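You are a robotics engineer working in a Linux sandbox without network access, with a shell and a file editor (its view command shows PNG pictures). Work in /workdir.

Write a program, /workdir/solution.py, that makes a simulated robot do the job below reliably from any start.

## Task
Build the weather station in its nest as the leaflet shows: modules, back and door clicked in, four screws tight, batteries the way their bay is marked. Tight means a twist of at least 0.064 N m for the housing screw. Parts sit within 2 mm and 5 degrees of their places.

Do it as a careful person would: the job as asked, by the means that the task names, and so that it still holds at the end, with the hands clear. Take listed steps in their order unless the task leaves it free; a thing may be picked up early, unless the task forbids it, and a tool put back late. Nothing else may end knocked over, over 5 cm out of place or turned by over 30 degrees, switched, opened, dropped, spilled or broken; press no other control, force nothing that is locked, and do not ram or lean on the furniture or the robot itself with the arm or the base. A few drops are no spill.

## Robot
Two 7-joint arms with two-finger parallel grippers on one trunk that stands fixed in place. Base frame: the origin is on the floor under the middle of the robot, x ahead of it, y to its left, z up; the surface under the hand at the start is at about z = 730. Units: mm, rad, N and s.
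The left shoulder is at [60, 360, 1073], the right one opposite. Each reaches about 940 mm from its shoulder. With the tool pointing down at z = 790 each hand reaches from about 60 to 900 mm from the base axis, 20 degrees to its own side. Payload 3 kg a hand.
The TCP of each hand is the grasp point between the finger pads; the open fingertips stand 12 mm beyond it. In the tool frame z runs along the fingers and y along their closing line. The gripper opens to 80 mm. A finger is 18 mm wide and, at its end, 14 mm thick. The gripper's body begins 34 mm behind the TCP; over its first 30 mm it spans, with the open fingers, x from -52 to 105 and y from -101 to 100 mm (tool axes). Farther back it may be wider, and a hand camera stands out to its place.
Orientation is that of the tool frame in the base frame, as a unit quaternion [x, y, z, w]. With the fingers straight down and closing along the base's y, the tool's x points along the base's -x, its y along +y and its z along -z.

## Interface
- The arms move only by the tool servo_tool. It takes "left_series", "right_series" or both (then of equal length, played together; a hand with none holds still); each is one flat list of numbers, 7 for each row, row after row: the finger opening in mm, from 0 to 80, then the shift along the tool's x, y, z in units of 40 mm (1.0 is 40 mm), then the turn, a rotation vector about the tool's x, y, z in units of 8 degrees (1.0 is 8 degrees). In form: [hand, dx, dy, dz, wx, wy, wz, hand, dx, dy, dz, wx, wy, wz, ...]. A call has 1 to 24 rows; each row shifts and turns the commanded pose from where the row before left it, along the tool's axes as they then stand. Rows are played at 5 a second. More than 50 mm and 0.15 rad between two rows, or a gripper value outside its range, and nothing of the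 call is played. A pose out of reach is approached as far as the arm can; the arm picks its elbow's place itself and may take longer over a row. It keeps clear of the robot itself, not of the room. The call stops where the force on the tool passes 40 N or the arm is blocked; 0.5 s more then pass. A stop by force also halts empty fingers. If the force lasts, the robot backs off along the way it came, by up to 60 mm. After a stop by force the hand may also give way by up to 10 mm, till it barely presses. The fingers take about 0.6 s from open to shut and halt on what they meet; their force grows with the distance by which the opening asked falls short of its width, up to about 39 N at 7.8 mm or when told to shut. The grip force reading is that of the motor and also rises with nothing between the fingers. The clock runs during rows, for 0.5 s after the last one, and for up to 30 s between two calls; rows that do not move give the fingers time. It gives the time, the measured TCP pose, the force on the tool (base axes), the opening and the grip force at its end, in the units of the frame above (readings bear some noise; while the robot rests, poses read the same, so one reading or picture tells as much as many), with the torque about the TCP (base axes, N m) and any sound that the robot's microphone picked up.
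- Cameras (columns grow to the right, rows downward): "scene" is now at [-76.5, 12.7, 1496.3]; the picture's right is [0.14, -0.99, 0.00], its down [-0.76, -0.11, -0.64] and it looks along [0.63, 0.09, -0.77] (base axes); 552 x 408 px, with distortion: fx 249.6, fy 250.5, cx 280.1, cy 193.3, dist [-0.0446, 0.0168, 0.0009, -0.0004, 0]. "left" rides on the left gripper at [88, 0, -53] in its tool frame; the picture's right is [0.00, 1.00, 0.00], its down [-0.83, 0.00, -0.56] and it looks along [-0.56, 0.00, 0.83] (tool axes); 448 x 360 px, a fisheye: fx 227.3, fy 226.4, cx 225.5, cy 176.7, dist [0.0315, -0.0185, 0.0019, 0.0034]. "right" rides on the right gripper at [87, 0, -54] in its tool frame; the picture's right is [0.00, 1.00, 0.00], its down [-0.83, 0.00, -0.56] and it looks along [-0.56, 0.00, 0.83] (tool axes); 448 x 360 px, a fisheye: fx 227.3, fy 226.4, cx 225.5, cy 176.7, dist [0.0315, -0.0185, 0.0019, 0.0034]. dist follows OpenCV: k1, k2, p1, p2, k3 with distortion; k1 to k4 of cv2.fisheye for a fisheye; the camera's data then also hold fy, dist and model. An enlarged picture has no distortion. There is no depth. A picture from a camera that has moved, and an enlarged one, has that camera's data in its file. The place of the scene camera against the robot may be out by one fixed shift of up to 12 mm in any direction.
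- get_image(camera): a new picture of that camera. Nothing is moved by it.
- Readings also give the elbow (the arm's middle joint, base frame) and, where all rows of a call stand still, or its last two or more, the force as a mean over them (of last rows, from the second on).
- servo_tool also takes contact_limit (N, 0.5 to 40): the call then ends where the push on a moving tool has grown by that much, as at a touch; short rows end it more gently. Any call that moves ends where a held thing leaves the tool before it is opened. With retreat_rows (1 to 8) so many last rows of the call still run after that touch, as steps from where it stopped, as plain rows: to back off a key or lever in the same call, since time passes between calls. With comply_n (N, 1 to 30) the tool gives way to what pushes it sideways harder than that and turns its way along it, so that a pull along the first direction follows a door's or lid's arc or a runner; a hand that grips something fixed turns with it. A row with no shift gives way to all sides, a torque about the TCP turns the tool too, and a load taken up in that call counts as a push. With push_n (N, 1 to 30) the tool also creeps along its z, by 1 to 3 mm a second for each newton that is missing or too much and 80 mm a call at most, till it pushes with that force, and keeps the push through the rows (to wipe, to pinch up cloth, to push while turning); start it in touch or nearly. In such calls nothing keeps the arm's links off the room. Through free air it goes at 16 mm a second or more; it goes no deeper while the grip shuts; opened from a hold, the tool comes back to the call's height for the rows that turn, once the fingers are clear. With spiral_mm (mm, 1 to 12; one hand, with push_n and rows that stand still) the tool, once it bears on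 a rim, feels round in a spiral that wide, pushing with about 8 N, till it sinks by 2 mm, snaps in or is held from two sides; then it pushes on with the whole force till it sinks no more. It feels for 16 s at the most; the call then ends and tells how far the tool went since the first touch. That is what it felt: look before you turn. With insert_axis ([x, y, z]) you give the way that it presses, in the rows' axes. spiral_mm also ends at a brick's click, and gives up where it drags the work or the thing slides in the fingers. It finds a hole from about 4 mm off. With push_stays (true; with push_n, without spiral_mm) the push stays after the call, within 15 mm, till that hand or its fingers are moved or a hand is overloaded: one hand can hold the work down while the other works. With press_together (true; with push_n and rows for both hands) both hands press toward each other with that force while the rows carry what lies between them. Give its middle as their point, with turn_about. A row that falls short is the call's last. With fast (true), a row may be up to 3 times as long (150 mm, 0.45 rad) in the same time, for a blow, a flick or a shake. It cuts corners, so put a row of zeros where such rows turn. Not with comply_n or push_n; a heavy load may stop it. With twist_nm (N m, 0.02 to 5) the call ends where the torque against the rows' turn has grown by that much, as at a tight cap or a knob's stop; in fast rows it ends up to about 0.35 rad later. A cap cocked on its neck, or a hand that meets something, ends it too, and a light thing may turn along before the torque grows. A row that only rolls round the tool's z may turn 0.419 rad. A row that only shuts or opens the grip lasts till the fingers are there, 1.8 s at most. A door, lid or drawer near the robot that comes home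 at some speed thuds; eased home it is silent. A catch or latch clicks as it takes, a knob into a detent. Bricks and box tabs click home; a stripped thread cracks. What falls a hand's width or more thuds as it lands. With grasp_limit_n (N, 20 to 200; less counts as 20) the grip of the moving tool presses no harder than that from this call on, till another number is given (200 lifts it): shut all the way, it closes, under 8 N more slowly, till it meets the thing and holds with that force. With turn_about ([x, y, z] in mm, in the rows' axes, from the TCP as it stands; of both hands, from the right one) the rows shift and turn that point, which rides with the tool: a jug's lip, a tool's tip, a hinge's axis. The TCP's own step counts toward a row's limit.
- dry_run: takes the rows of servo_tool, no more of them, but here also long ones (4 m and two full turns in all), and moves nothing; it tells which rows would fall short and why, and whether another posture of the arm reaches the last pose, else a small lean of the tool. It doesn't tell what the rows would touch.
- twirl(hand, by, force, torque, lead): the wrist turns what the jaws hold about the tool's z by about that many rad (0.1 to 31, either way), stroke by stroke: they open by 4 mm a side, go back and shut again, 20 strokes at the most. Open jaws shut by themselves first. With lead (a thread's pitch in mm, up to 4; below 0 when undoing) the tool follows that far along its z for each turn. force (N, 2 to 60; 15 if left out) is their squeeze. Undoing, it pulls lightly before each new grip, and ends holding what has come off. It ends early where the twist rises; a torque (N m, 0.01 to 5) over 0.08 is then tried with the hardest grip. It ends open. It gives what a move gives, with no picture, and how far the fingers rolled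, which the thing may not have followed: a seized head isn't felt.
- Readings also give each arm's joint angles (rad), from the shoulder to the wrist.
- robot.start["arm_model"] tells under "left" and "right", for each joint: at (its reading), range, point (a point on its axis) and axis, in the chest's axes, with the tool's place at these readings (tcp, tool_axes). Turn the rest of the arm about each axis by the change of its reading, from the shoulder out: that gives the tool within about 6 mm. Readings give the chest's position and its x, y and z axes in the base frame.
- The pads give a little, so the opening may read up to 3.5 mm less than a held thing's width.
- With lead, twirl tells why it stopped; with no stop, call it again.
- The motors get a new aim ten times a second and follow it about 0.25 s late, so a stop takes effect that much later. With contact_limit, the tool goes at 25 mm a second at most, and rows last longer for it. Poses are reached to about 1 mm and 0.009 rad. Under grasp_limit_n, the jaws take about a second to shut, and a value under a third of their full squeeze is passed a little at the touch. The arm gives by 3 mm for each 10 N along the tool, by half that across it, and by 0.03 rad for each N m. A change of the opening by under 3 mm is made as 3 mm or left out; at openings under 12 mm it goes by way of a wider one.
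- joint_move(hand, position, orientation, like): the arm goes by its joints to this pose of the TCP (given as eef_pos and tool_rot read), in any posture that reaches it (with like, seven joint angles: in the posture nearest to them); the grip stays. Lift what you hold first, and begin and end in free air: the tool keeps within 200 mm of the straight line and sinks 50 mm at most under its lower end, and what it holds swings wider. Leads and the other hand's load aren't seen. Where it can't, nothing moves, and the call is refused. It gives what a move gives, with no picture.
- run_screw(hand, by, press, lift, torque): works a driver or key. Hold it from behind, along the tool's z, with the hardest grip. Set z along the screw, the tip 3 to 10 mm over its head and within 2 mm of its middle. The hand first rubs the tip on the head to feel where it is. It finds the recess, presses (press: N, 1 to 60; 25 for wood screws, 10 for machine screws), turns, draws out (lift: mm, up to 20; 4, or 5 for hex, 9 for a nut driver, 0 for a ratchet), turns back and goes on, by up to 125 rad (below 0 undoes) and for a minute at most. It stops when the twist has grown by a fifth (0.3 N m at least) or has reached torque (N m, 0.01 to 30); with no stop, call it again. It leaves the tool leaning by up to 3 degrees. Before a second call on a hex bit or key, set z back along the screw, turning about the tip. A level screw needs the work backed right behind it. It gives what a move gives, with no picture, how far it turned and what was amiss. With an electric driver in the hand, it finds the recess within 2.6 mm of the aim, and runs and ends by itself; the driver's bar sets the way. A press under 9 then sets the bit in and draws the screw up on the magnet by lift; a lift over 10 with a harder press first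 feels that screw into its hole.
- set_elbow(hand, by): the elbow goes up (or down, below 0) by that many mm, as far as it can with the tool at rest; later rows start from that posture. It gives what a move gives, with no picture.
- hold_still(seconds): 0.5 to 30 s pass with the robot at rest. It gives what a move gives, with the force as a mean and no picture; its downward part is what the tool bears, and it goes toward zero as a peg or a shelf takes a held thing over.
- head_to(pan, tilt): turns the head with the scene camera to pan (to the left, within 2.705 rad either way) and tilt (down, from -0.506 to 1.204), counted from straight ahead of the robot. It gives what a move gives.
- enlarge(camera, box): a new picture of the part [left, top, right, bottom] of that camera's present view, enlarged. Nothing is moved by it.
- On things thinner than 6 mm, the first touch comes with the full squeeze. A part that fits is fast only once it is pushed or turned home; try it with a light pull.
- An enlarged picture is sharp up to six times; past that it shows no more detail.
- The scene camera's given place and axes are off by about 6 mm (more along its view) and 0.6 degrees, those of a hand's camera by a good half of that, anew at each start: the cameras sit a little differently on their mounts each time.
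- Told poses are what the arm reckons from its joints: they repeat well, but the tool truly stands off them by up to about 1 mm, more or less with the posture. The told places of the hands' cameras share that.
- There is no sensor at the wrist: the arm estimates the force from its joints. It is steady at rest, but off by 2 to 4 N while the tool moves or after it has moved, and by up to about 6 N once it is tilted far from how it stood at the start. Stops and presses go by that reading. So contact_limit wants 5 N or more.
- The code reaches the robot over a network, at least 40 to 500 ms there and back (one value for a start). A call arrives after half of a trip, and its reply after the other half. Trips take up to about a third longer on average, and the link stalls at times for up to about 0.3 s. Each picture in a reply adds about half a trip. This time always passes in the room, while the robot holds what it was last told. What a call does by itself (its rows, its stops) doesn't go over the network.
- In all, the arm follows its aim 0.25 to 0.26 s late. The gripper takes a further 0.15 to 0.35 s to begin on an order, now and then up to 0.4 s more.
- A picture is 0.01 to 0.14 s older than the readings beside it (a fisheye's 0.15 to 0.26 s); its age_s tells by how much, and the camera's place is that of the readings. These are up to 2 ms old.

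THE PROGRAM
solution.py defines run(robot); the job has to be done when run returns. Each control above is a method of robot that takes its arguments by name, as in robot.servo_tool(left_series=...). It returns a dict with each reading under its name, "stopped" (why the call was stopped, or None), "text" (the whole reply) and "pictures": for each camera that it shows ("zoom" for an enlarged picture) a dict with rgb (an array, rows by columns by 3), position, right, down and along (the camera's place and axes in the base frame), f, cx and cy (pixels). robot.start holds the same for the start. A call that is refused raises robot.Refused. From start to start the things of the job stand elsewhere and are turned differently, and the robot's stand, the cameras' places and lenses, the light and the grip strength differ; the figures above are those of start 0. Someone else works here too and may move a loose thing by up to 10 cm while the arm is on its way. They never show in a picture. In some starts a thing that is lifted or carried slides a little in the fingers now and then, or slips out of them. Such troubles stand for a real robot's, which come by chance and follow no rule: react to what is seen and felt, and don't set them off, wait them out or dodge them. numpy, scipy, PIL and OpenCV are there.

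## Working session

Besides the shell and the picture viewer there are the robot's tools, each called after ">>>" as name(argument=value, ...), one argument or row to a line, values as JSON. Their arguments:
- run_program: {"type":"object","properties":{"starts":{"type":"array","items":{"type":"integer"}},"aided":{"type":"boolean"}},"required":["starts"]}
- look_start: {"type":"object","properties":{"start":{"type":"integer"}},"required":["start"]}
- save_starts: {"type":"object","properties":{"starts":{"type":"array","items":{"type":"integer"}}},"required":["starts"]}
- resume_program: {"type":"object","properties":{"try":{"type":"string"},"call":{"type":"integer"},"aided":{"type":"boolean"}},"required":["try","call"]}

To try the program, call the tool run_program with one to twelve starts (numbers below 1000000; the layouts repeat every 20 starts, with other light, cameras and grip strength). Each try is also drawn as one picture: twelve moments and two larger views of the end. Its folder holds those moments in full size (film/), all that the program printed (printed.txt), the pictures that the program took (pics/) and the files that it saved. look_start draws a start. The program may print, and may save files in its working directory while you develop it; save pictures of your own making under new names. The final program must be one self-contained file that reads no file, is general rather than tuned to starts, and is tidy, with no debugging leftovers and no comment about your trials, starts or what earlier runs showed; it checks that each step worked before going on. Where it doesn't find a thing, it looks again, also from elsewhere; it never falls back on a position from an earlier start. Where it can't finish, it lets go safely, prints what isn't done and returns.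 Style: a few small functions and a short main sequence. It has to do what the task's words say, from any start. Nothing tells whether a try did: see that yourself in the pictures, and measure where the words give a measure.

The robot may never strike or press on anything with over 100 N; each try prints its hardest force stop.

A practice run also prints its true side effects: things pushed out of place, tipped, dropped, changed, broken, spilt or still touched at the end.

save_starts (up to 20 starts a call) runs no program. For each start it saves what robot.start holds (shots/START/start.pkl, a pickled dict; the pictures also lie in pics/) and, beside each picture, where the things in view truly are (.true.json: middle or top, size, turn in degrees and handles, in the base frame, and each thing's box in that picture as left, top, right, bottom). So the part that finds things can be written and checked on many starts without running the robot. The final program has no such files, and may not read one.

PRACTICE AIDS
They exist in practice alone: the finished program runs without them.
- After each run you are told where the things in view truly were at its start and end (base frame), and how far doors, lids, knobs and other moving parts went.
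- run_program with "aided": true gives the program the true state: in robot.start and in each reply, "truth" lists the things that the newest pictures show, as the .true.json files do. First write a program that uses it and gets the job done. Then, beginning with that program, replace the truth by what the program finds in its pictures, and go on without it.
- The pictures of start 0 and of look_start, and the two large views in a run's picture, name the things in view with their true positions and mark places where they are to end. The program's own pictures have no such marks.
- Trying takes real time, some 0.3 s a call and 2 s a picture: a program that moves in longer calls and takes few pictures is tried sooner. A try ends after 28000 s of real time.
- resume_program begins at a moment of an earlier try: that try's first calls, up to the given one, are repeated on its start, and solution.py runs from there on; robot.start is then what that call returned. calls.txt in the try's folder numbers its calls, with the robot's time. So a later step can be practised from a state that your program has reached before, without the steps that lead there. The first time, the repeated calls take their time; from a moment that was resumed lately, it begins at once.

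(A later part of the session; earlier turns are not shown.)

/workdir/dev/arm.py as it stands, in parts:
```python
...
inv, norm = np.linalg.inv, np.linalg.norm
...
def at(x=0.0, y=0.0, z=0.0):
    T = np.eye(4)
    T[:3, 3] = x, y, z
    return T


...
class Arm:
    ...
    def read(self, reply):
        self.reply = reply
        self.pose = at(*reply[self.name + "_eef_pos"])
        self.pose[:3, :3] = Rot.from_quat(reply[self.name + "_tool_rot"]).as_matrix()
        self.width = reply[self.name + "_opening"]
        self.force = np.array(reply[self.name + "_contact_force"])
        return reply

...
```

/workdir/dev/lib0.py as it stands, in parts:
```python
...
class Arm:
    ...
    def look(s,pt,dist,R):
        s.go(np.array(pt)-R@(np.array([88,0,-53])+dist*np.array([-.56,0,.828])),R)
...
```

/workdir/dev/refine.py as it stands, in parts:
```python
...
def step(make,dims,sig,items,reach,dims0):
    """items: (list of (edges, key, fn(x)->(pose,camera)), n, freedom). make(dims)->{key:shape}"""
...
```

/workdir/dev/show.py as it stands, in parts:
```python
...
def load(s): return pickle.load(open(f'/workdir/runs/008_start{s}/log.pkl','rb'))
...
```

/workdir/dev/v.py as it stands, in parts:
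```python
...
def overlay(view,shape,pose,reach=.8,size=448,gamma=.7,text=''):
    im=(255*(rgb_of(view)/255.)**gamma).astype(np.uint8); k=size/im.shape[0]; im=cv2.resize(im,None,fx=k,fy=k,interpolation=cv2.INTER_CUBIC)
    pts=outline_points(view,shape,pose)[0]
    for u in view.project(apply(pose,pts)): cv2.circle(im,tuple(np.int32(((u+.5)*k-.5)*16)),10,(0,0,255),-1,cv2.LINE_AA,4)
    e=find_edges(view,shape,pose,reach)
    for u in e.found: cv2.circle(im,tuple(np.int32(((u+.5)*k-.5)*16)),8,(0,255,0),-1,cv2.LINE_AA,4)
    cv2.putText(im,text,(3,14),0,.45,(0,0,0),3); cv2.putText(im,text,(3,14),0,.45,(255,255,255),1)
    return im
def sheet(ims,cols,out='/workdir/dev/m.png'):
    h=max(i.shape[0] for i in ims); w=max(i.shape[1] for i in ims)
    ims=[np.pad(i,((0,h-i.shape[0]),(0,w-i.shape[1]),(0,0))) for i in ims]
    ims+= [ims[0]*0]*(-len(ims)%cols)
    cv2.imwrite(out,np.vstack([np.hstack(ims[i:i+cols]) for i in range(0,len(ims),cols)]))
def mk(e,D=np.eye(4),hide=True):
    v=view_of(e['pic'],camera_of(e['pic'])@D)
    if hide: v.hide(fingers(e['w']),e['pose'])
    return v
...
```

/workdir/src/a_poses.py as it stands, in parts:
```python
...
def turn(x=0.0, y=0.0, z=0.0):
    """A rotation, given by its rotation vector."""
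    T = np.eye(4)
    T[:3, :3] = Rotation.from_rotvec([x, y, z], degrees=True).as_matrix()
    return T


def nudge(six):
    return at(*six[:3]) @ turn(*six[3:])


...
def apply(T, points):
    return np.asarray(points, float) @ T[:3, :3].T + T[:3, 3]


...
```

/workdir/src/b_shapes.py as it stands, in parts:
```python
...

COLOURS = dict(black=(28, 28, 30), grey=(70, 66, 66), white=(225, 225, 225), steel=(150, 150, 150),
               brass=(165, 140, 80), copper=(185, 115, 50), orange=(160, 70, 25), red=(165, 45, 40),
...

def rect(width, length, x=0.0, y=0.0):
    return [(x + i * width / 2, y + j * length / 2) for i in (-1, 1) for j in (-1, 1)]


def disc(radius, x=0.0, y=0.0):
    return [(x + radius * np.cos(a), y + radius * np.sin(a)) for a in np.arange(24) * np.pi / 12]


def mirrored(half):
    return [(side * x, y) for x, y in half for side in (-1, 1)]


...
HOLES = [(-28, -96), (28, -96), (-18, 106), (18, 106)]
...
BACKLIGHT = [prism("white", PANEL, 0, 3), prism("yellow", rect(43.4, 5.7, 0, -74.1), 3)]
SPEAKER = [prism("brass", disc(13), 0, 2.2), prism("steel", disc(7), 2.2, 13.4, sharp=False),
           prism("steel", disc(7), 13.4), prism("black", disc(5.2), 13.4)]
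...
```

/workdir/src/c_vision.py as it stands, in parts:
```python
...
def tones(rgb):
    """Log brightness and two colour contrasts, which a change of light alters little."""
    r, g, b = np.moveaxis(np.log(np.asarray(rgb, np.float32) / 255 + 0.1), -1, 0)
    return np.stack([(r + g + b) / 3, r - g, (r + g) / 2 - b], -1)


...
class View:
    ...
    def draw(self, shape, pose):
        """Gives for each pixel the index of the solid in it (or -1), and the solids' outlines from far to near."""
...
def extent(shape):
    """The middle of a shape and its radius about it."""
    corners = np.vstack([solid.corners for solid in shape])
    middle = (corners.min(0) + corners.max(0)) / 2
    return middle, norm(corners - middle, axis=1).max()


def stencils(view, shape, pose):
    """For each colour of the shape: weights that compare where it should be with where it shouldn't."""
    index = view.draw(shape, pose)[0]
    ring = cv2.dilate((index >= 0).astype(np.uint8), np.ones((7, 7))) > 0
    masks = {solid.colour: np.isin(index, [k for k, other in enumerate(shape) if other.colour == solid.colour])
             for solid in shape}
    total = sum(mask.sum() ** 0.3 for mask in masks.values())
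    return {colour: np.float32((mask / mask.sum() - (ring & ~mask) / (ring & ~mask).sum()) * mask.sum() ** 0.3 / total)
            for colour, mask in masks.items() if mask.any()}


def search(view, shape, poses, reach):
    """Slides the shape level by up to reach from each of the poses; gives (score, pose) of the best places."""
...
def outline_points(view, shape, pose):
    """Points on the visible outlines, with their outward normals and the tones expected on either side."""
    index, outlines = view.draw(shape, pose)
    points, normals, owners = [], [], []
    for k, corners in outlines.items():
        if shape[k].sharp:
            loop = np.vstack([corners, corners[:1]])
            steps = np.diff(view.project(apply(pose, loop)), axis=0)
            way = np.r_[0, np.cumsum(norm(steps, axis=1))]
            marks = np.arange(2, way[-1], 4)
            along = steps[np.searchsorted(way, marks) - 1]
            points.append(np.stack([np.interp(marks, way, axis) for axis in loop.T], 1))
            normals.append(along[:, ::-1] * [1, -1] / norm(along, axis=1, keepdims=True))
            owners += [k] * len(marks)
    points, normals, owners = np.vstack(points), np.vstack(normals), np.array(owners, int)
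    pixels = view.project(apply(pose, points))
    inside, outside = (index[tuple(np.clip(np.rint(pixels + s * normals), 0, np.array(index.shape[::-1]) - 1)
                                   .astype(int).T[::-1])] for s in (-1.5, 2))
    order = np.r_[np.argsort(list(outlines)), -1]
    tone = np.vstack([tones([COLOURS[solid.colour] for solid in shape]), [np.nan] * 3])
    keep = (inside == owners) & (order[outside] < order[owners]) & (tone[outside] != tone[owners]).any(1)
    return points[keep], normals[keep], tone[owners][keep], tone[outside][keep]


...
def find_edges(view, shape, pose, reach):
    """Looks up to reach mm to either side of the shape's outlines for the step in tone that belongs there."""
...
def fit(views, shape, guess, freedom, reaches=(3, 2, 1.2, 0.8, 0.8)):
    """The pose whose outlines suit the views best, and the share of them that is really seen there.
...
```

View /workdir/dev/m.png

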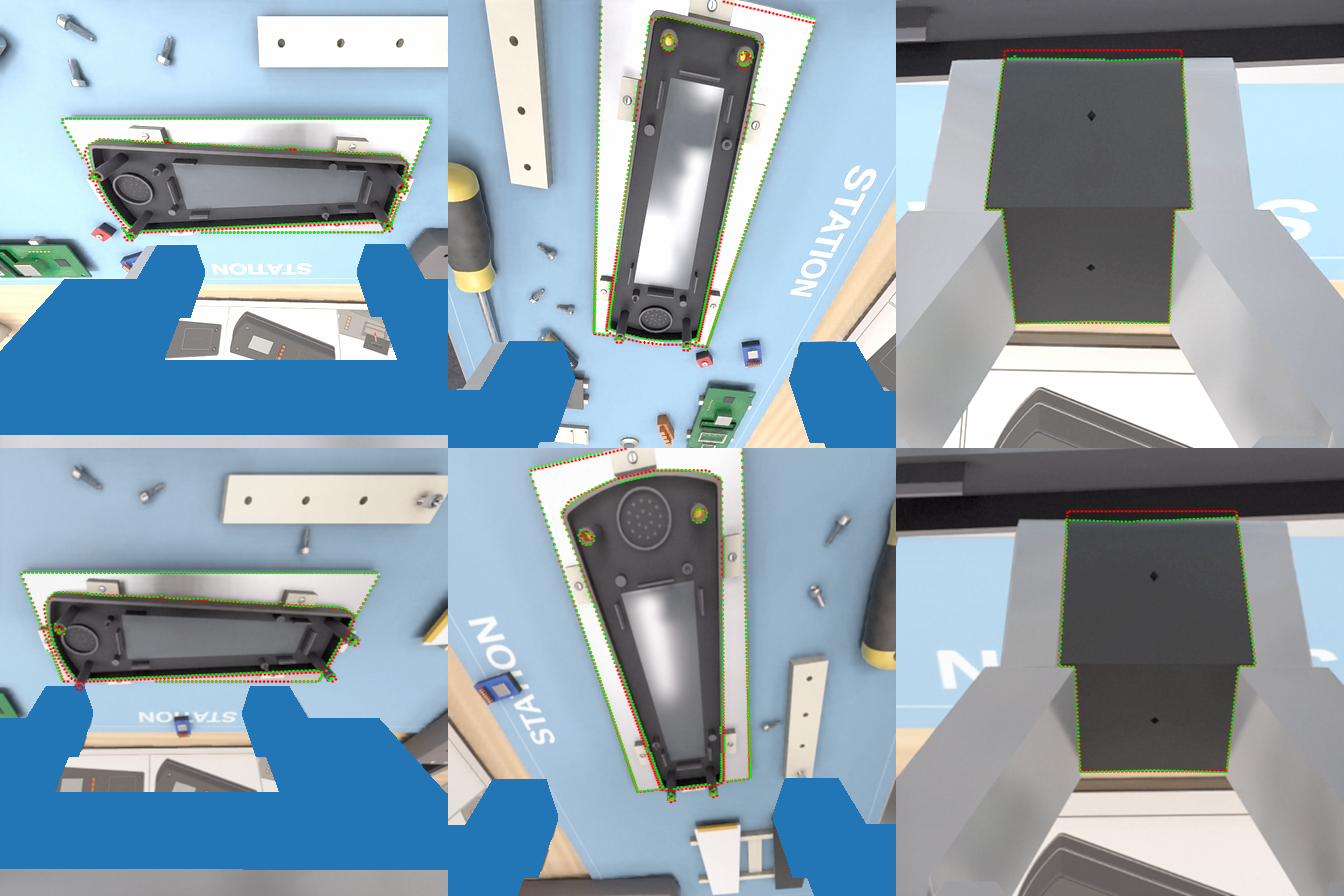

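```bash
cd /workdir; cat > dev/p1.py <<'EOF'
from refine import *
import time,collections
CAL=pickle.load(open('cal.pkl','rb'))
LIE=at(z=7.1)@turn(x=90); SL=at(z=1.6)@turn(x=80)
PARTS={'display glass':(GLASS,[np.eye(4)],360,4),'backlight panel':(BACKLIGHT,[np.eye(4)],360,4),'speaker':(SPEAKER,[np.eye(4)],10,10),'main board':(BOARD,[np.eye(4)],360,4),
 'key block':(KEYS,[np.eye(4)],180,10),'radio module':(RADIO,[np.eye(4)],360,10),'pressure module':(PRESSURE,[np.eye(4),at(y=5,z=7)@turn(x=90)],360,10),'station back housing':(BACK,[np.eye(4)],360,4),
 'housing screw':(SCREW,[at(y=8)@SL,np.eye(4)],360,10),'battery door':(DOOR,[np.eye(4)],180,5),'black and copper battery':(BATTERY,[LIE],360,10)}
def cases(name):
    for s in STARTS:
        N,LOG,TR=get(s)
        for i,e in enumerate(LOG):
            if e['tag']=='hover' and e['truth']['name']==name and (s,e['hand']) not in ((4,'right'),(6,'right')):
                E=[e]+[x for x in LOG[i+1:i+2] if x['tag']=='near']
                yield s,e['truth'],[mk(x,CAL[s,x['hand']]) for x in E]
def solve(name,t,V,shape=None):
    sh,rests,period,st=PARTS[name]; sh=shape or sh
    c=np.array(t['centre']); z=t['foot_top_z'][0]+2
    res=[]
    for r in rests:
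        res+=search(V[0],sh,[at(c[0],c[1],z)@turn(z=y)@r for y in range(0,period,st)],12)
    if not res: return 0,None,0
    sc,T=max(res,key=lambda x:x[0])
    T,q=fit(V,sh,T,np.array([5,5,3,2,2,8]))
    return sc,T,q
if __name__=='__main__':
    ims=[]; col=collections.defaultdict(list)
    for name in PARTS:
        out=[];t0=time.time();n=0
        for s,t,V in cases(name):
            sc,T,q=solve(name,t,V); sh=PARTS[name][0]
            if T is None: out.append('%d:none'%s); continue
            d=apply(T,extent(sh)[0])-t['centre']
            out.append('%d:%.2f/%.2f'%(s,sc,q)+('!' if norm(d[:2])>3 else ''))
            if q>.5:
              for v in V:
                idx=v.draw(sh,T)[0]
                for k,so in enumerate(sh):
                    m=cv2.erode((idx==k).astype(np.uint8),np.ones((3,3)))>0; px=v.image[m]; px=px[np.isfinite(px[:,0])]
                    if len(px)>10: col[name,so.colour].append(np.median(px,0))
            if n==0: ims.append(overlay(V[-1],sh,T,size=336))
            n+=1
        print(name,' '.join(out[:12]),'%.2fs'%((time.time()-t0)/max(n,1)))
    for k,v in col.items(): print(k[0][:12],k[1],np.median(v,0),np.std(v,0),'nom',tones(COLOURS[k[1]]))
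    sheet(ims,4)
EOF
cd dev; python3 p1.py
```

```text
display glass 0:0.52/0.51 1:0.70/0.71 2:0.58/0.68 4:0.63/0.73 5:0.46/0.72 6:0.66/0.69 8:0.54/0.71 11:0.61/0.74 13:0.57/0.74 18:0.58/0.73 0.20s
backlight panel 0:0.74/0.89 1:0.67/0.68 2:0.56/0.92 4:0.72/0.91 5:0.59/0.91 6:0.67/0.89 8:0.41/0.91 11:0.62/0.81 13:0.66/0.93 18:0.58/0.92 0.15s
speaker 0:0.34/0.72 1:0.40/0.66 2:0.41/0.66 5:0.44/0.66 8:0.36/0.31 11:0.39/0.63 13:0.40/0.29 18:0.45/0.64 0.08s
main board 0:0.16/0.82 1:0.31/0.82 2:0.27/0.71 5:0.29/0.72 8:0.21/0.82 11:0.28/0.72 13:0.26/0.81 18:0.31/0.78 0.33s
key block 0:0.56/0.85 1:0.50/0.88 2:0.52/0.65 5:0.56/0.90 8:0.60/0.79 11:0.49/0.72 13:0.48/0.80 18:0.48/0.64 0.10s
radio module 0:0.32/0.59 1:0.29/0.66 2:0.31/0.34 5:0.42/0.67 8:0.28/0.76 11:0.31/0.62 13:0.33/0.28 18:0.35/0.55 0.15s
pressure module 0:0.50/0.85 1:0.44/0.95 2:0.38/0.55 5:0.38/0.59 8:0.27/0.75 11:0.44/0.90 13:0.43/0.68 18:0.45/0.85 0.23s
station back housing 0:0.44/0.68 1:0.48/0.57 2:0.46/0.83 4:0.48/0.67 5:0.36/0.78 6:0.48/0.65 8:0.37/0.61 11:0.42/0.69 13:0.45/0.71 18:0.40/0.67 0.22s
housing screw 0:0.46/0.73 0:0.34/0.54! 0:0.36/0.53 0:0.28/0.58! 1:0.26/0.32! 1:0.22/0.30! 1:0.45/0.58 1:0.26/0.44 2:0.42/0.53 2:0.21/0.29! 2:0.34/0.52 2:0.36/0.54 0.09s
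battery door 0:0.51/0.88 1:0.69/0.87 2:0.75/0.87 5:0.55/0.82 8:0.55/0.93 11:0.78/0.75 13:0.68/0.89 18:0.76/0.78 0.09s
black and copper battery 0:0.36/0.68 0:0.40/0.60 1:0.36/0.62 1:0.43/0.61 2:0.46/0.73 2:0.36/0.43 5:0.42/0.51 5:0.34/0.66 8:0.39/0.47 8:0.45/0.56 11:0.51/0.28! 11:0.43/0.53 0.12s
display glas black [-1.49 -0.02 -0.04] [0.1  0.03 0.04] nom [-1.55  0.   -0.04]
display glas pink [-0.29  0.32  0.07] [0.13 0.06 0.05] nom [-0.31  0.44  0.1 ]
display glas white [-0.18 -0.    0.  ] [0.19 0.04 0.04] nom [-0.02  0.    0.  ]
backlight pa white [-0.24 -0.   -0.  ] [0.15 0.04 0.05] nom [-0.02  0.    0.  ]
backlight pa yellow [-0.5   0.23  0.79] [0.13 0.05 0.07] nom [-0.46  0.14  0.95]
speaker brass [-0.58  0.07  0.25] [0.16 0.03 0.04] nom [-0.54  0.14  0.52]
speaker steel [-0.59  0.03  0.07] [0.23 0.03 0.05] nom [-0.37  0.    0.  ]
speaker black [-1.4   0.03  0.  ] [0.09 0.03 0.03] nom [-1.55  0.   -0.04]
main board green [-1.14 -0.4   0.12] [0.08 0.04 0.04] nom [-1.09 -0.77  0.1 ]
main board black [-1.52 -0.06  0.04] [0.14 0.07 0.04] nom [-1.55  0.   -0.04]
main board white [-0.62  0.01  0.07] [0.26 0.03 0.04] nom [-0.02  0.    0.  ]
main board steel [-0.48  0.04  0.08] [0.06 0.03 0.04] nom [-0.37  0.    0.  ]
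key block orange [-1.01  0.52  0.74] [0.17 0.04 0.08] nom [-0.97  0.66  0.97]
radio module black [-1.48 -0.08 -0.13] [0.18 0.05 0.06] nom [-1.55  0.   -0.04]
radio module blue [-1.04 -0.2  -0.57] [0.15 0.04 0.06] nom [-1.03 -0.29 -0.8 ]
radio module steel [-0.45  0.03  0.04] [0.15 0.03 0.05] nom [-0.37  0.    0.  ]
radio module copper [-1.16  0.19 -0.09] [0.19 0.2  0.36] nom [-0.67  0.4   0.82]
pressure mod black [-1.46 -0.04 -0.07] [0.22 0.09 0.12] nom [-1.55  0.   -0.04]
pressure mod red [-1.03  0.78  0.4 ] [0.17 0.07 0.05] nom [-0.98  0.99  0.57]
pressure mod steel [-0.54  0.07  0.1 ] [0.12 0.05 0.06] nom [-0.37  0.    0.  ]
station back grey [-1.    0.02  0.  ] [0.14 0.04 0.04] nom [-1.01  0.04  0.02]
station back white [-0.28 -0.   -0.01] [0.16 0.04 0.04] nom [-0.02  0.    0.  ]
station back black [-2.08  0.   -0.01] [0.26 0.04 0.05] nom [-1.55  0.   -0.04]
housing scre steel [-0.71 -0.03 -0.06] [0.19 0.05 0.06] nom [-0.37  0.    0.  ]
battery door grey [-0.96  0.06  0.04] [0.2  0.03 0.04] nom [-1.01  0.04  0.02]
black and co black [-1.19  0.03  0.01] [0.12 0.02 0.03] nom [-1.55  0.   -0.04]
black and co copper [-0.77  0.35  0.65] [0.13 0.03 0.07] nom [-0.67  0.4   0.82]
black and co steel [-0.71  0.03  0.05] [0.13 0.06 0.1 ] nom [-0.37  0.    0.  ]
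```

View /workdir/dev/m.png

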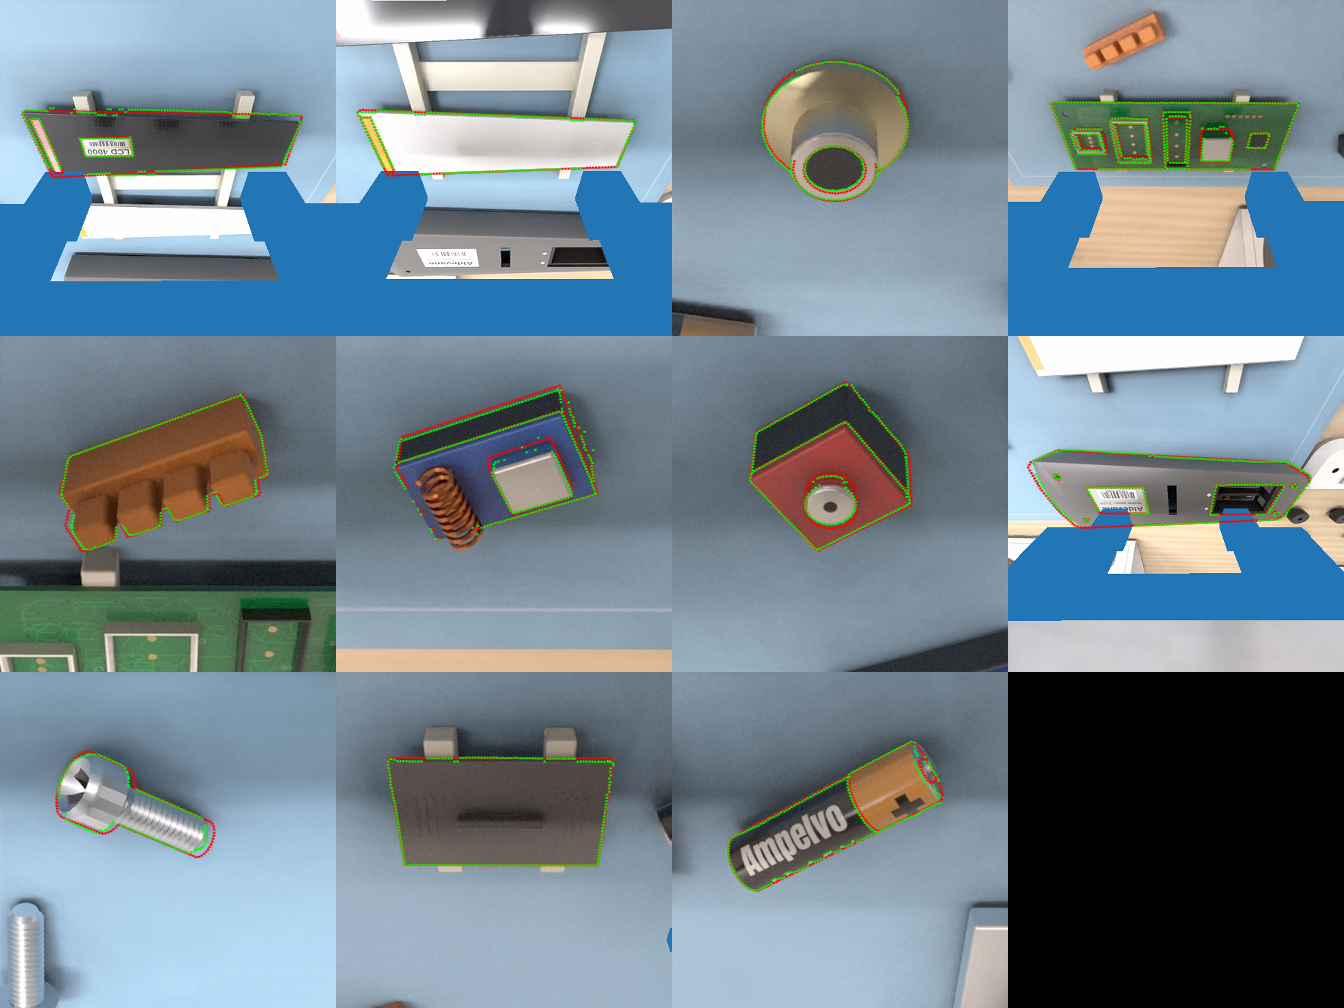

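```bash
cd /workdir; python3 - <<'EOF'
import numpy as np
for n,(L,a,b) in dict(black=(-1.5,0,-.03),grey=(-1,.04,.02),white=(-.22,0,0),steel=(-.58,.02,.03),brass=(-.58,.07,.27),copper=(-.77,.35,.65),orange=(-1,.52,.74),red=(-1.03,.78,.4),green=(-1.14,-.4,.12),blue=(-1.04,-.2,-.57),pink=(-.29,.32,.07),yellow=(-.5,.23,.79)).items():
    rg=L+b/3; print(n,tuple(int(round(x)) for x in (np.exp([rg+a/2,rg-a/2,rg-b])-.1)*255),end='; ')
s=open('src/b_shapes.py').read()
a=s.index('COLOURS ='); b=s.index('def rect')
s=s[:a]+'''COLOURS = dict(black=(31, 31, 32), grey=(71, 67, 67), white=(179, 179, 179), steel=(120, 117, 114),
               brass=(136, 125, 94), copper=(149, 98, 51), orange=(130, 67, 32), red=(128, 45, 44),
               pink=(204, 141, 157), yellow=(200, 154, 66), green=(44, 78, 50), blue=(42, 57, 106),
               mirror=(np.nan,) * 3)


@dataclass
class Solid:
    colour: str
    corners: np.ndarray


def prism(colour, outline, *levels):
    return Solid(colour, np.array([(x, y, z) for z in levels for x, y in outline], float))


def lathe(colour, *rings):
    """A round solid through rings of (radius, z)."""
    return Solid(colour, np.array([(x, y, z) for radius, z in rings for x, y in disc(radius)]))


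def tin(outline, bottom, top):
    """A metal body: its sides mirror what is near, so only its top has a known look."""
    return [prism("mirror", outline, bottom, top), prism("steel", outline, top)]


'''+s[b:]
s=s.replace(', sharp=False','')
open('src/b_shapes.py','w').write(s)
s=open('src/c_vision.py').read()
s=s.replace('''             for solid in shape}
    total''','''             for solid in shape if solid.colour != "mirror"}
    total''').replace('if shape[k].sharp:','if shape[k].colour != "mirror":')
open('src/c_vision.py','w').write(s)
EOF
cat > dev/p2.py <<'EOF'
from p1 import *
import sys
M={}
M['display glass']=(lambda d:[prism('black',mirrored([(d['w0'],-d['l']),(d['w1'],d['l'])]),0,d['h']),prism('pink',rect(d['pw'],d['pl'],0,d['py']),d['h']),prism('white',rect(d['lw'],d['ll'],0,d['ly']),d['h'])],dict(w0=24.8,w1=17.3,l=77,h=3,pw=42,pl=5.5,py=-71.5,lw=14.6,ll=30,ly=-35))
M['backlight panel']=(lambda d:[prism('white',mirrored([(d['w0'],-d['l']),(d['w1'],d['l'])]),0,d['h']),prism('yellow',rect(d['pw'],d['pl'],0,d['py']),d['h'])],dict(w0=24.8,w1=17.3,l=77,h=3,pw=43.4,pl=5.7,py=-74.1))
M['speaker']=(lambda d:[prism('brass',disc(d['r']),0,d['h']),*tin(disc(d['rb']),d['h'],d['hb']),prism('black',disc(d['rc']),d['hb'])],dict(r=13,h=2.2,rb=7,hb=13.4,rc=5.2))
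def sock(c,w,l,y,t,h):
    return [prism(c,x,1.6,h) for x in [rect(w+1+2*t,t,0,y+s*(l/2+.5+t/2)) for s in(-1,1)]+[rect(t,l+1+2*t,s*(w/2+.5+t/2),y) for s in (-1,1)]]
M['main board']=(lambda d:[prism('green',rect(d['w'],d['l']),0,1.6),prism('black',rect(d['cw'],d['cw'],d['cx'],d['cy']),1.6,d['ch']),*sock('white',d['a'],d['a'],d['y0'],d['t'],d['h']),*sock('white',d['b'],d['c'],d['y1'],d['t'],d['h']),*sock('black',d['d'],d['e'],d['y2'],d['t'],d['h']),*tin(rect(d['tw'],d['tw'],d['tx'],d['ty']),1.6,d['th'])],dict(w=55,l=146,cw=12,cx=0,cy=55,ch=3,a=14,b=30,c=18,d=40,e=12,y0=-55.8,y1=-27.9,y2=1,t=1.5,h=5.6,tw=18,tx=0,ty=26,th=12))
M['key block']=(lambda d:[prism('orange',rect(d['w'],d['l']),0,d['h'])]+[prism('orange',rect(d['kw'],d['kl'],x*d['p']),d['h'],d['kh']) for x in (-1.5,-.5,.5,1.5)],dict(w=40,l=12,h=13,kw=7,kl=7,p=9.5,kh=21))
M['radio module']=(lambda d:[prism('black',rect(d['w'],d['l']),0,d['h0']),prism('blue',rect(d['w'],d['l']),d['h0'],d['h1']),*tin(rect(d['cw'],d['cl'],d['cx']),d['h1'],d['ch']),prism('mirror',rect(5,16,10.5),9,13.5)],dict(w=30,l=18,h0=7.4,h1=9,cw=11,cl=11,cx=-6,ch=12))
M['pressure module']=(lambda d:[prism('black',rect(d['w'],d['w']),0,d['h0']),prism('red',rect(d['w'],d['w']),d['h0'],d['h1']),*tin(disc(d['r']),d['h1'],d['ch'])],dict(w=14,h0=7.7,h1=9.3,r=3,ch=12.3))
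M['station back housing']=(lambda d:[prism('grey',mirrored([(d['x%d'%i],d['y%d'%i]) for i in range(6)]),0,d['h']),prism('white',rect(d['lw'],d['ll'],0,d['ly']),24),prism('black',rect(d['rw'],d['rl'],0,d['ry']),24)]+[prism('black',disc(d['r'],*h),24) for h in HOLES],dict(h=23,lw=34,ll=50,ly=-52.3,rw=38.8,rl=59.7,ry=66.7,r=2.3,**{k+str(i):v for i,p in enumerate([(10,-117.4),(35.8,-112.9),(42,-107.4),(29.4,109.3),(28.7,114.7),(22.7,117.1)]) for k,v in zip('xy',p)}))
M['housing screw']=(lambda d:[lathe('steel',(d['rt'],0),(d['r'],d['z0']),(d['r'],d['z1'])),lathe('steel',(d['R'],d['z1']),(d['R'],d['z2']),(d['R2'],d['z3']))],dict(rt=1.2,r=2,z0=1,z1=11.5,R=3.5,z2=15,R2=2.8,z3=16))
M['battery door']=(lambda d:[prism('grey',rect(d['w'],d['l']),0,d['h'])],dict(w=37.5,l=58.5,h=2.3))
M['black and copper battery']=(lambda d:[prism('black',disc(d['r']),-25,d['z0']),prism('copper',disc(d['r']),d['z0'],d['z1']),lathe('steel',(d['r'],d['z1']),(d['r']-.5,d['z2'])),prism('mirror',disc(2.7),d['z2'],25.3)],dict(r=7.1,z0=8,z1=23,z2=23.8))
ims=[]
for name,(make,d) in M.items():
    if len(sys.argv)>1 and not any(a in name for a in sys.argv[1:]): continue
    d0=dict(d); C=[(s,t,V,solve(name,t,V,make(d))[1]) for s,t,V in cases(name) if t['tilt'] in (0,80) or 'batt' in name]
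    C=[c for c in C if c[3] is not None and norm((apply(c[3],extent(make(d))[0])-c[1]['centre'])[:2])<3]
    for it,reach in enumerate((1.5,1,.8,.8)):
        items=[];Q=[];sh=make(d)
        for i,(s,t,V,T) in enumerate(C):
            T,q=fit(V,sh,T,np.array([5,5,2,1,1,8]),(1.5,.8,.8)); C[i]=(s,t,V,T); Q.append(q); pv=at(*apply(T,extent(sh)[0]))
            items.append(([(find_edges(v,sh,T,reach),'a',lambda x,T=T,pv=pv:(pv@nudge(x)@inv(pv)@T,None)) for v in V],[5,5,2,.3,.3,8]))
        d,sd,m=step(lambda d:{'a':make(d)},d,{},items,reach,d0)
    print(name,'med %.3f'%m,'q',np.array(Q)[:10],'dz %.1f'%np.median([apply(c[3],np.vstack([s.corners for s in sh]))[:,2].min()-c[1]['foot_top_z'][0] for c in C]),'\n   ',' '.join('%s=%.2f'%(k,d[k])+('?' if sd[k]>.2 else '') for k in d))
    ims.append(overlay(C[1][2][-1],make(d),C[1][3],size=336))
sheet(ims,4)
EOF
cd dev; time python3 p2.py
```

```text
black (31, 31, 33); grey (71, 67, 67); white (179, 179, 179); steel (120, 117, 114); brass (136, 125, 94); copper (149, 98, 51); orange (130, 67, 32); red (128, 45, 44); green (44, 78, 50); blue (42, 57, 106); pink (204, 141, 157); yellow (200, 154, 66); display glass med 0.111 q [0.52 0.75 0.73 0.76 0.75 0.7  0.72 0.75 0.7  0.75] dz -0.6 
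    w0=24.68 w1=17.09 l=76.78 h=3.21 pw=42.42? pl=5.39 py=-71.65 lw=14.47 ll=30.32 ly=-35.05
backlight panel med 0.057 q [0.91 0.7  0.92 0.91 0.91 0.89 0.92 0.8  0.93 0.9 ] dz -0.5 
    w0=24.82 w1=17.28 l=77.10 h=3.30 pw=43.66? pl=5.91 py=-74.23
speaker med 0.143 q [0.83 0.7  0.69 0.68 0.36 0.62 0.35 0.66] dz -0.1 
    r=13.10 h=1.67? rb=7.36 hb=12.66 rc=4.97
main board med 0.117 q [0.88 0.86 0.75 0.75 0.9  0.77 0.91 0.86] dz 0.1 
    w=54.83 l=145.90 cw=11.94? cx=-0.08 cy=54.97 ch=2.40? a=14.33 b=30.48 c=18.18 d=40.08 e=11.92 y0=-56.15 y1=-28.26 y2=0.94 t=1.46 h=5.28 tw=18.10 tx=-0.17? ty=25.89 th=11.44?
key block med 0.076 q [0.96 0.94 0.69 0.95 0.94 0.77 0.92 0.64] dz -0.6 
    w=39.67 l=11.97 h=12.93 kw=6.67 kl=6.66 p=9.60 kh=21.01
radio module med 0.046 q [0.85 1.   1.   0.98 0.85 1.  ] dz -1.9 
    w=30.08 l=18.04 h0=6.51 h1=7.98? cw=11.01 cl=10.13 cx=-6.52 ch=11.17
pressure module med 0.048 q [1.   0.66 1.   0.98 0.92] dz -0.0 
    w=13.82 h0=7.79 h1=9.28 r=3.04 ch=11.53
station back housing med 0.127 q [0.86 0.75 0.84 0.8  0.83 0.87 0.86] dz -0.7 
    h=23.12 lw=34.24 ll=50.33 ly=-52.16 rw=38.76 rl=59.78 ry=66.98 r=2.01 x0=9.85? y0=-117.19 x1=35.58? y1=-112.23? x2=42.11 y2=-107.34? x3=28.79 y3=109.27? x4=28.45? y4=114.99? x5=22.95? y5=117.02
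housing screw med 0.097 q [0.86 0.58 0.59 0.85 0.58 0.87 0.66 0.73 0.46 0.83] dz 2.1 
    rt=1.15 r=1.91 z0=0.92 z1=11.77 R=3.53 z2=14.98 R2=2.81 z3=16.06
battery door med 0.049 q [0.88 0.93 0.86 0.84 0.93 0.82 0.9  0.89] dz -0.1 
    w=37.62 l=58.82 h=2.17?
black and copper battery med 0.128 q [0.75 0.64 0.84 0.68 0.69 0.62 0.63 0.65 0.67 0.65] dz 0.2 
    r=7.01 z0=7.69 z1=23.16 z2=23.74
real	0m50.182s
user	0m49.103s
sys	0m0.550s
```

```bash
cd /workdir; ls runs/020_start0 runs/019_start0 | head -20; cut -c1-260 runs/019_start0/printed.txt | head -8;  cut -c1-260 runs/020_start0/printed.txt | head -8; cat > solution.py <<'EOF'
def run(robot):
    r=robot.head_to(pan=0,tilt=.8); print(list(r)[-4:], r['pictures'].keys())
    r=robot.get_image(camera='scene'); T=r['truth']
    n=[t for t in T if 'glass' in t['name']][0]['centre']; n=[n[0]+102,n[1]-275]
    print(n,[(t['name'],t['centre'][0]-n[0],t['centre'][1]-n[1],t['size'],t['yaw'],t['tilt'],t['foot_top_z']) for t in T if t['size'][2]>35 and abs(t['centre'][1]-n[1])<750])
    r=robot.enlarge(camera='scene',box=[180,60,400,180]); print(r['pictures']['zoom']['rgb'].shape)
EOF
```

```text
runs/019_start0:
calls.txt
film
film.png
pics
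printed.txt
solution.py

runs/020_start0:
calls.txt
film
film.png
pics
printed.txt
solution.py
twirl [547.5 178.8 795.7] w 13.2 F [ 1.3 -0.1 -0.1] g 0.1 | fingers rolled: 15.882 strokes: 6
[-0.12, 0.06, 0.0] 378.7
    T {'name': 'housing screw', 'centre': [547.0, 180.0, 777.0], 'size': [7.0, 7.0, 16.0], 'yaw': 113.0, 'tilt': 0, 'foot_top_z': [769.0, 785.0]}
twirl [547.1 179.3 796. ] w 13.2 F [-2.2 -0.9  0. ] g 0.1 | fingers rolled: 3.002 strokes: 3
[-0.1, -0.35, 0.12] 401.5
    T {'name': 'housing screw', 'centre': [547.0, 180.0, 777.0], 'size': [7.0, 7.0, 16.0], 'yaw': -60.0, 'tilt': 0, 'foot_top_z': [769.0, 785.0]}
twirl [547.4 179.3 795.8] w 13.2 F [0.9 0.7 0.9] g 0.1 | fingers rolled: 3.002 strokes: 3
[-0.09, 0.14, 0.17] 425.4
down [547.3 179.4 793.2] w 13.2 F [0.6 0.6 1.7] g 0.0 | 
twirl [547.7 179.  794.3] w 13.2 F [-0.8 -0.7 -0.2] g 0.0 | fingers rolled: 12.008 strokes: 7
[0.05, -0.13, 0.17] 493.9
    T [548.0, 179.0, 776.0] -79.0 0
twirl [547.4 179.4 795.3] w 13.2 F [-0.7 -0.5  0.9] g 0.1 | fingers rolled: 12.008 strokes: 5
[-0.06, -0.31, 0.08] 550.7
    T [547.0, 180.0, 776.0] -79.0 0
```

>>> run_program(
  starts=[4],
  aided=true,
)

```text
start 4: the program ran to its end; ended at 3 s after 3 calls; force stops 0; side effects: none; picture: runs/041_start4/film.png
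truly, at the start (base frame, mm): display glass middle [566.0, 250.0, 747.0], turned -90.0 degrees; backlight panel middle [650.0, 250.0, 747.0], turned -90.0 degrees; speaker middle [673.0, -385.0, 745.0], turned -90.0 degrees; main board middle [768.0, -295.0, 752.0], turned -90.0 degrees; key block middle [644.0, -337.0, 749.0], turned -179.0 degrees; radio module middle [799.0, -1.0, 745.0], turned -24.0 degrees; pressure module middle [781.0, -404.0, 744.0], turned 37.0 degrees; station back housing middle [768.0, 255.0, 750.0], turned -90.0 degrees; battery door middle [583.0, -260.0, 749.0], turned -90.0 degrees; black and copper battery middle [706.0, -259.0, 745.0], turned 107.0 degrees; black and copper battery middle [584.0, -423.0, 745.0], turned 148.0 degrees; cover rest middle [583.0, -260.0, 742.0], turned -90.0 degrees; battery cradle middle [573.0, -365.0, 742.0], turned -90.0 degrees; cross screwdriver middle [518.0, -110.0, 753.0], turned -90.0 degrees; screw rack middle [568.0, 50.0, 743.0], turned 0.0 degrees; glass rest middle [608.0, 250.0, 742.0], turned -90.0 degrees
truly, at the end (base frame, mm): display glass middle [566.0, 250.0, 747.0], turned -90.0 degrees; backlight panel middle [650.0, 250.0, 747.0], turned -90.0 degrees; speaker middle [673.0, -385.0, 745.0], turned -90.0 degrees; main board middle [768.0, -295.0, 752.0], turned -90.0 degrees; key block middle [644.0, -337.0, 749.0], turned -179.0 degrees; radio module middle [799.0, -1.0, 745.0], turned -24.0 degrees; pressure module middle [781.0, -404.0, 744.0], turned 37.0 degrees; station back housing middle [768.0, 255.0, 750.0], turned -90.0 degrees; battery door middle [583.0, -260.0, 749.0], turned -90.0 degrees; black and copper battery middle [706.0, -259.0, 745.0], turned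 107.0 degrees; black and copper battery middle [584.0, -423.0, 745.0], turned 148.0 degrees; cover rest middle [583.0, -260.0, 742.0], turned -90.0 degrees; battery cradle middle [573.0, -365.0, 742.0], turned -90.0 degrees; cross screwdriver middle [518.0, -110.0, 753.0], turned -90.0 degrees; screw rack middle [568.0, 50.0, 743.0], turned 0.0 degrees; glass rest middle [608.0, 250.0, 742.0], turned -90.0 degrees
['chest axes', 'head pan, tilt', 'truth', 'pictures'] dict_keys([])
[668.0, -25.0] []
(411, 552, 3)
```

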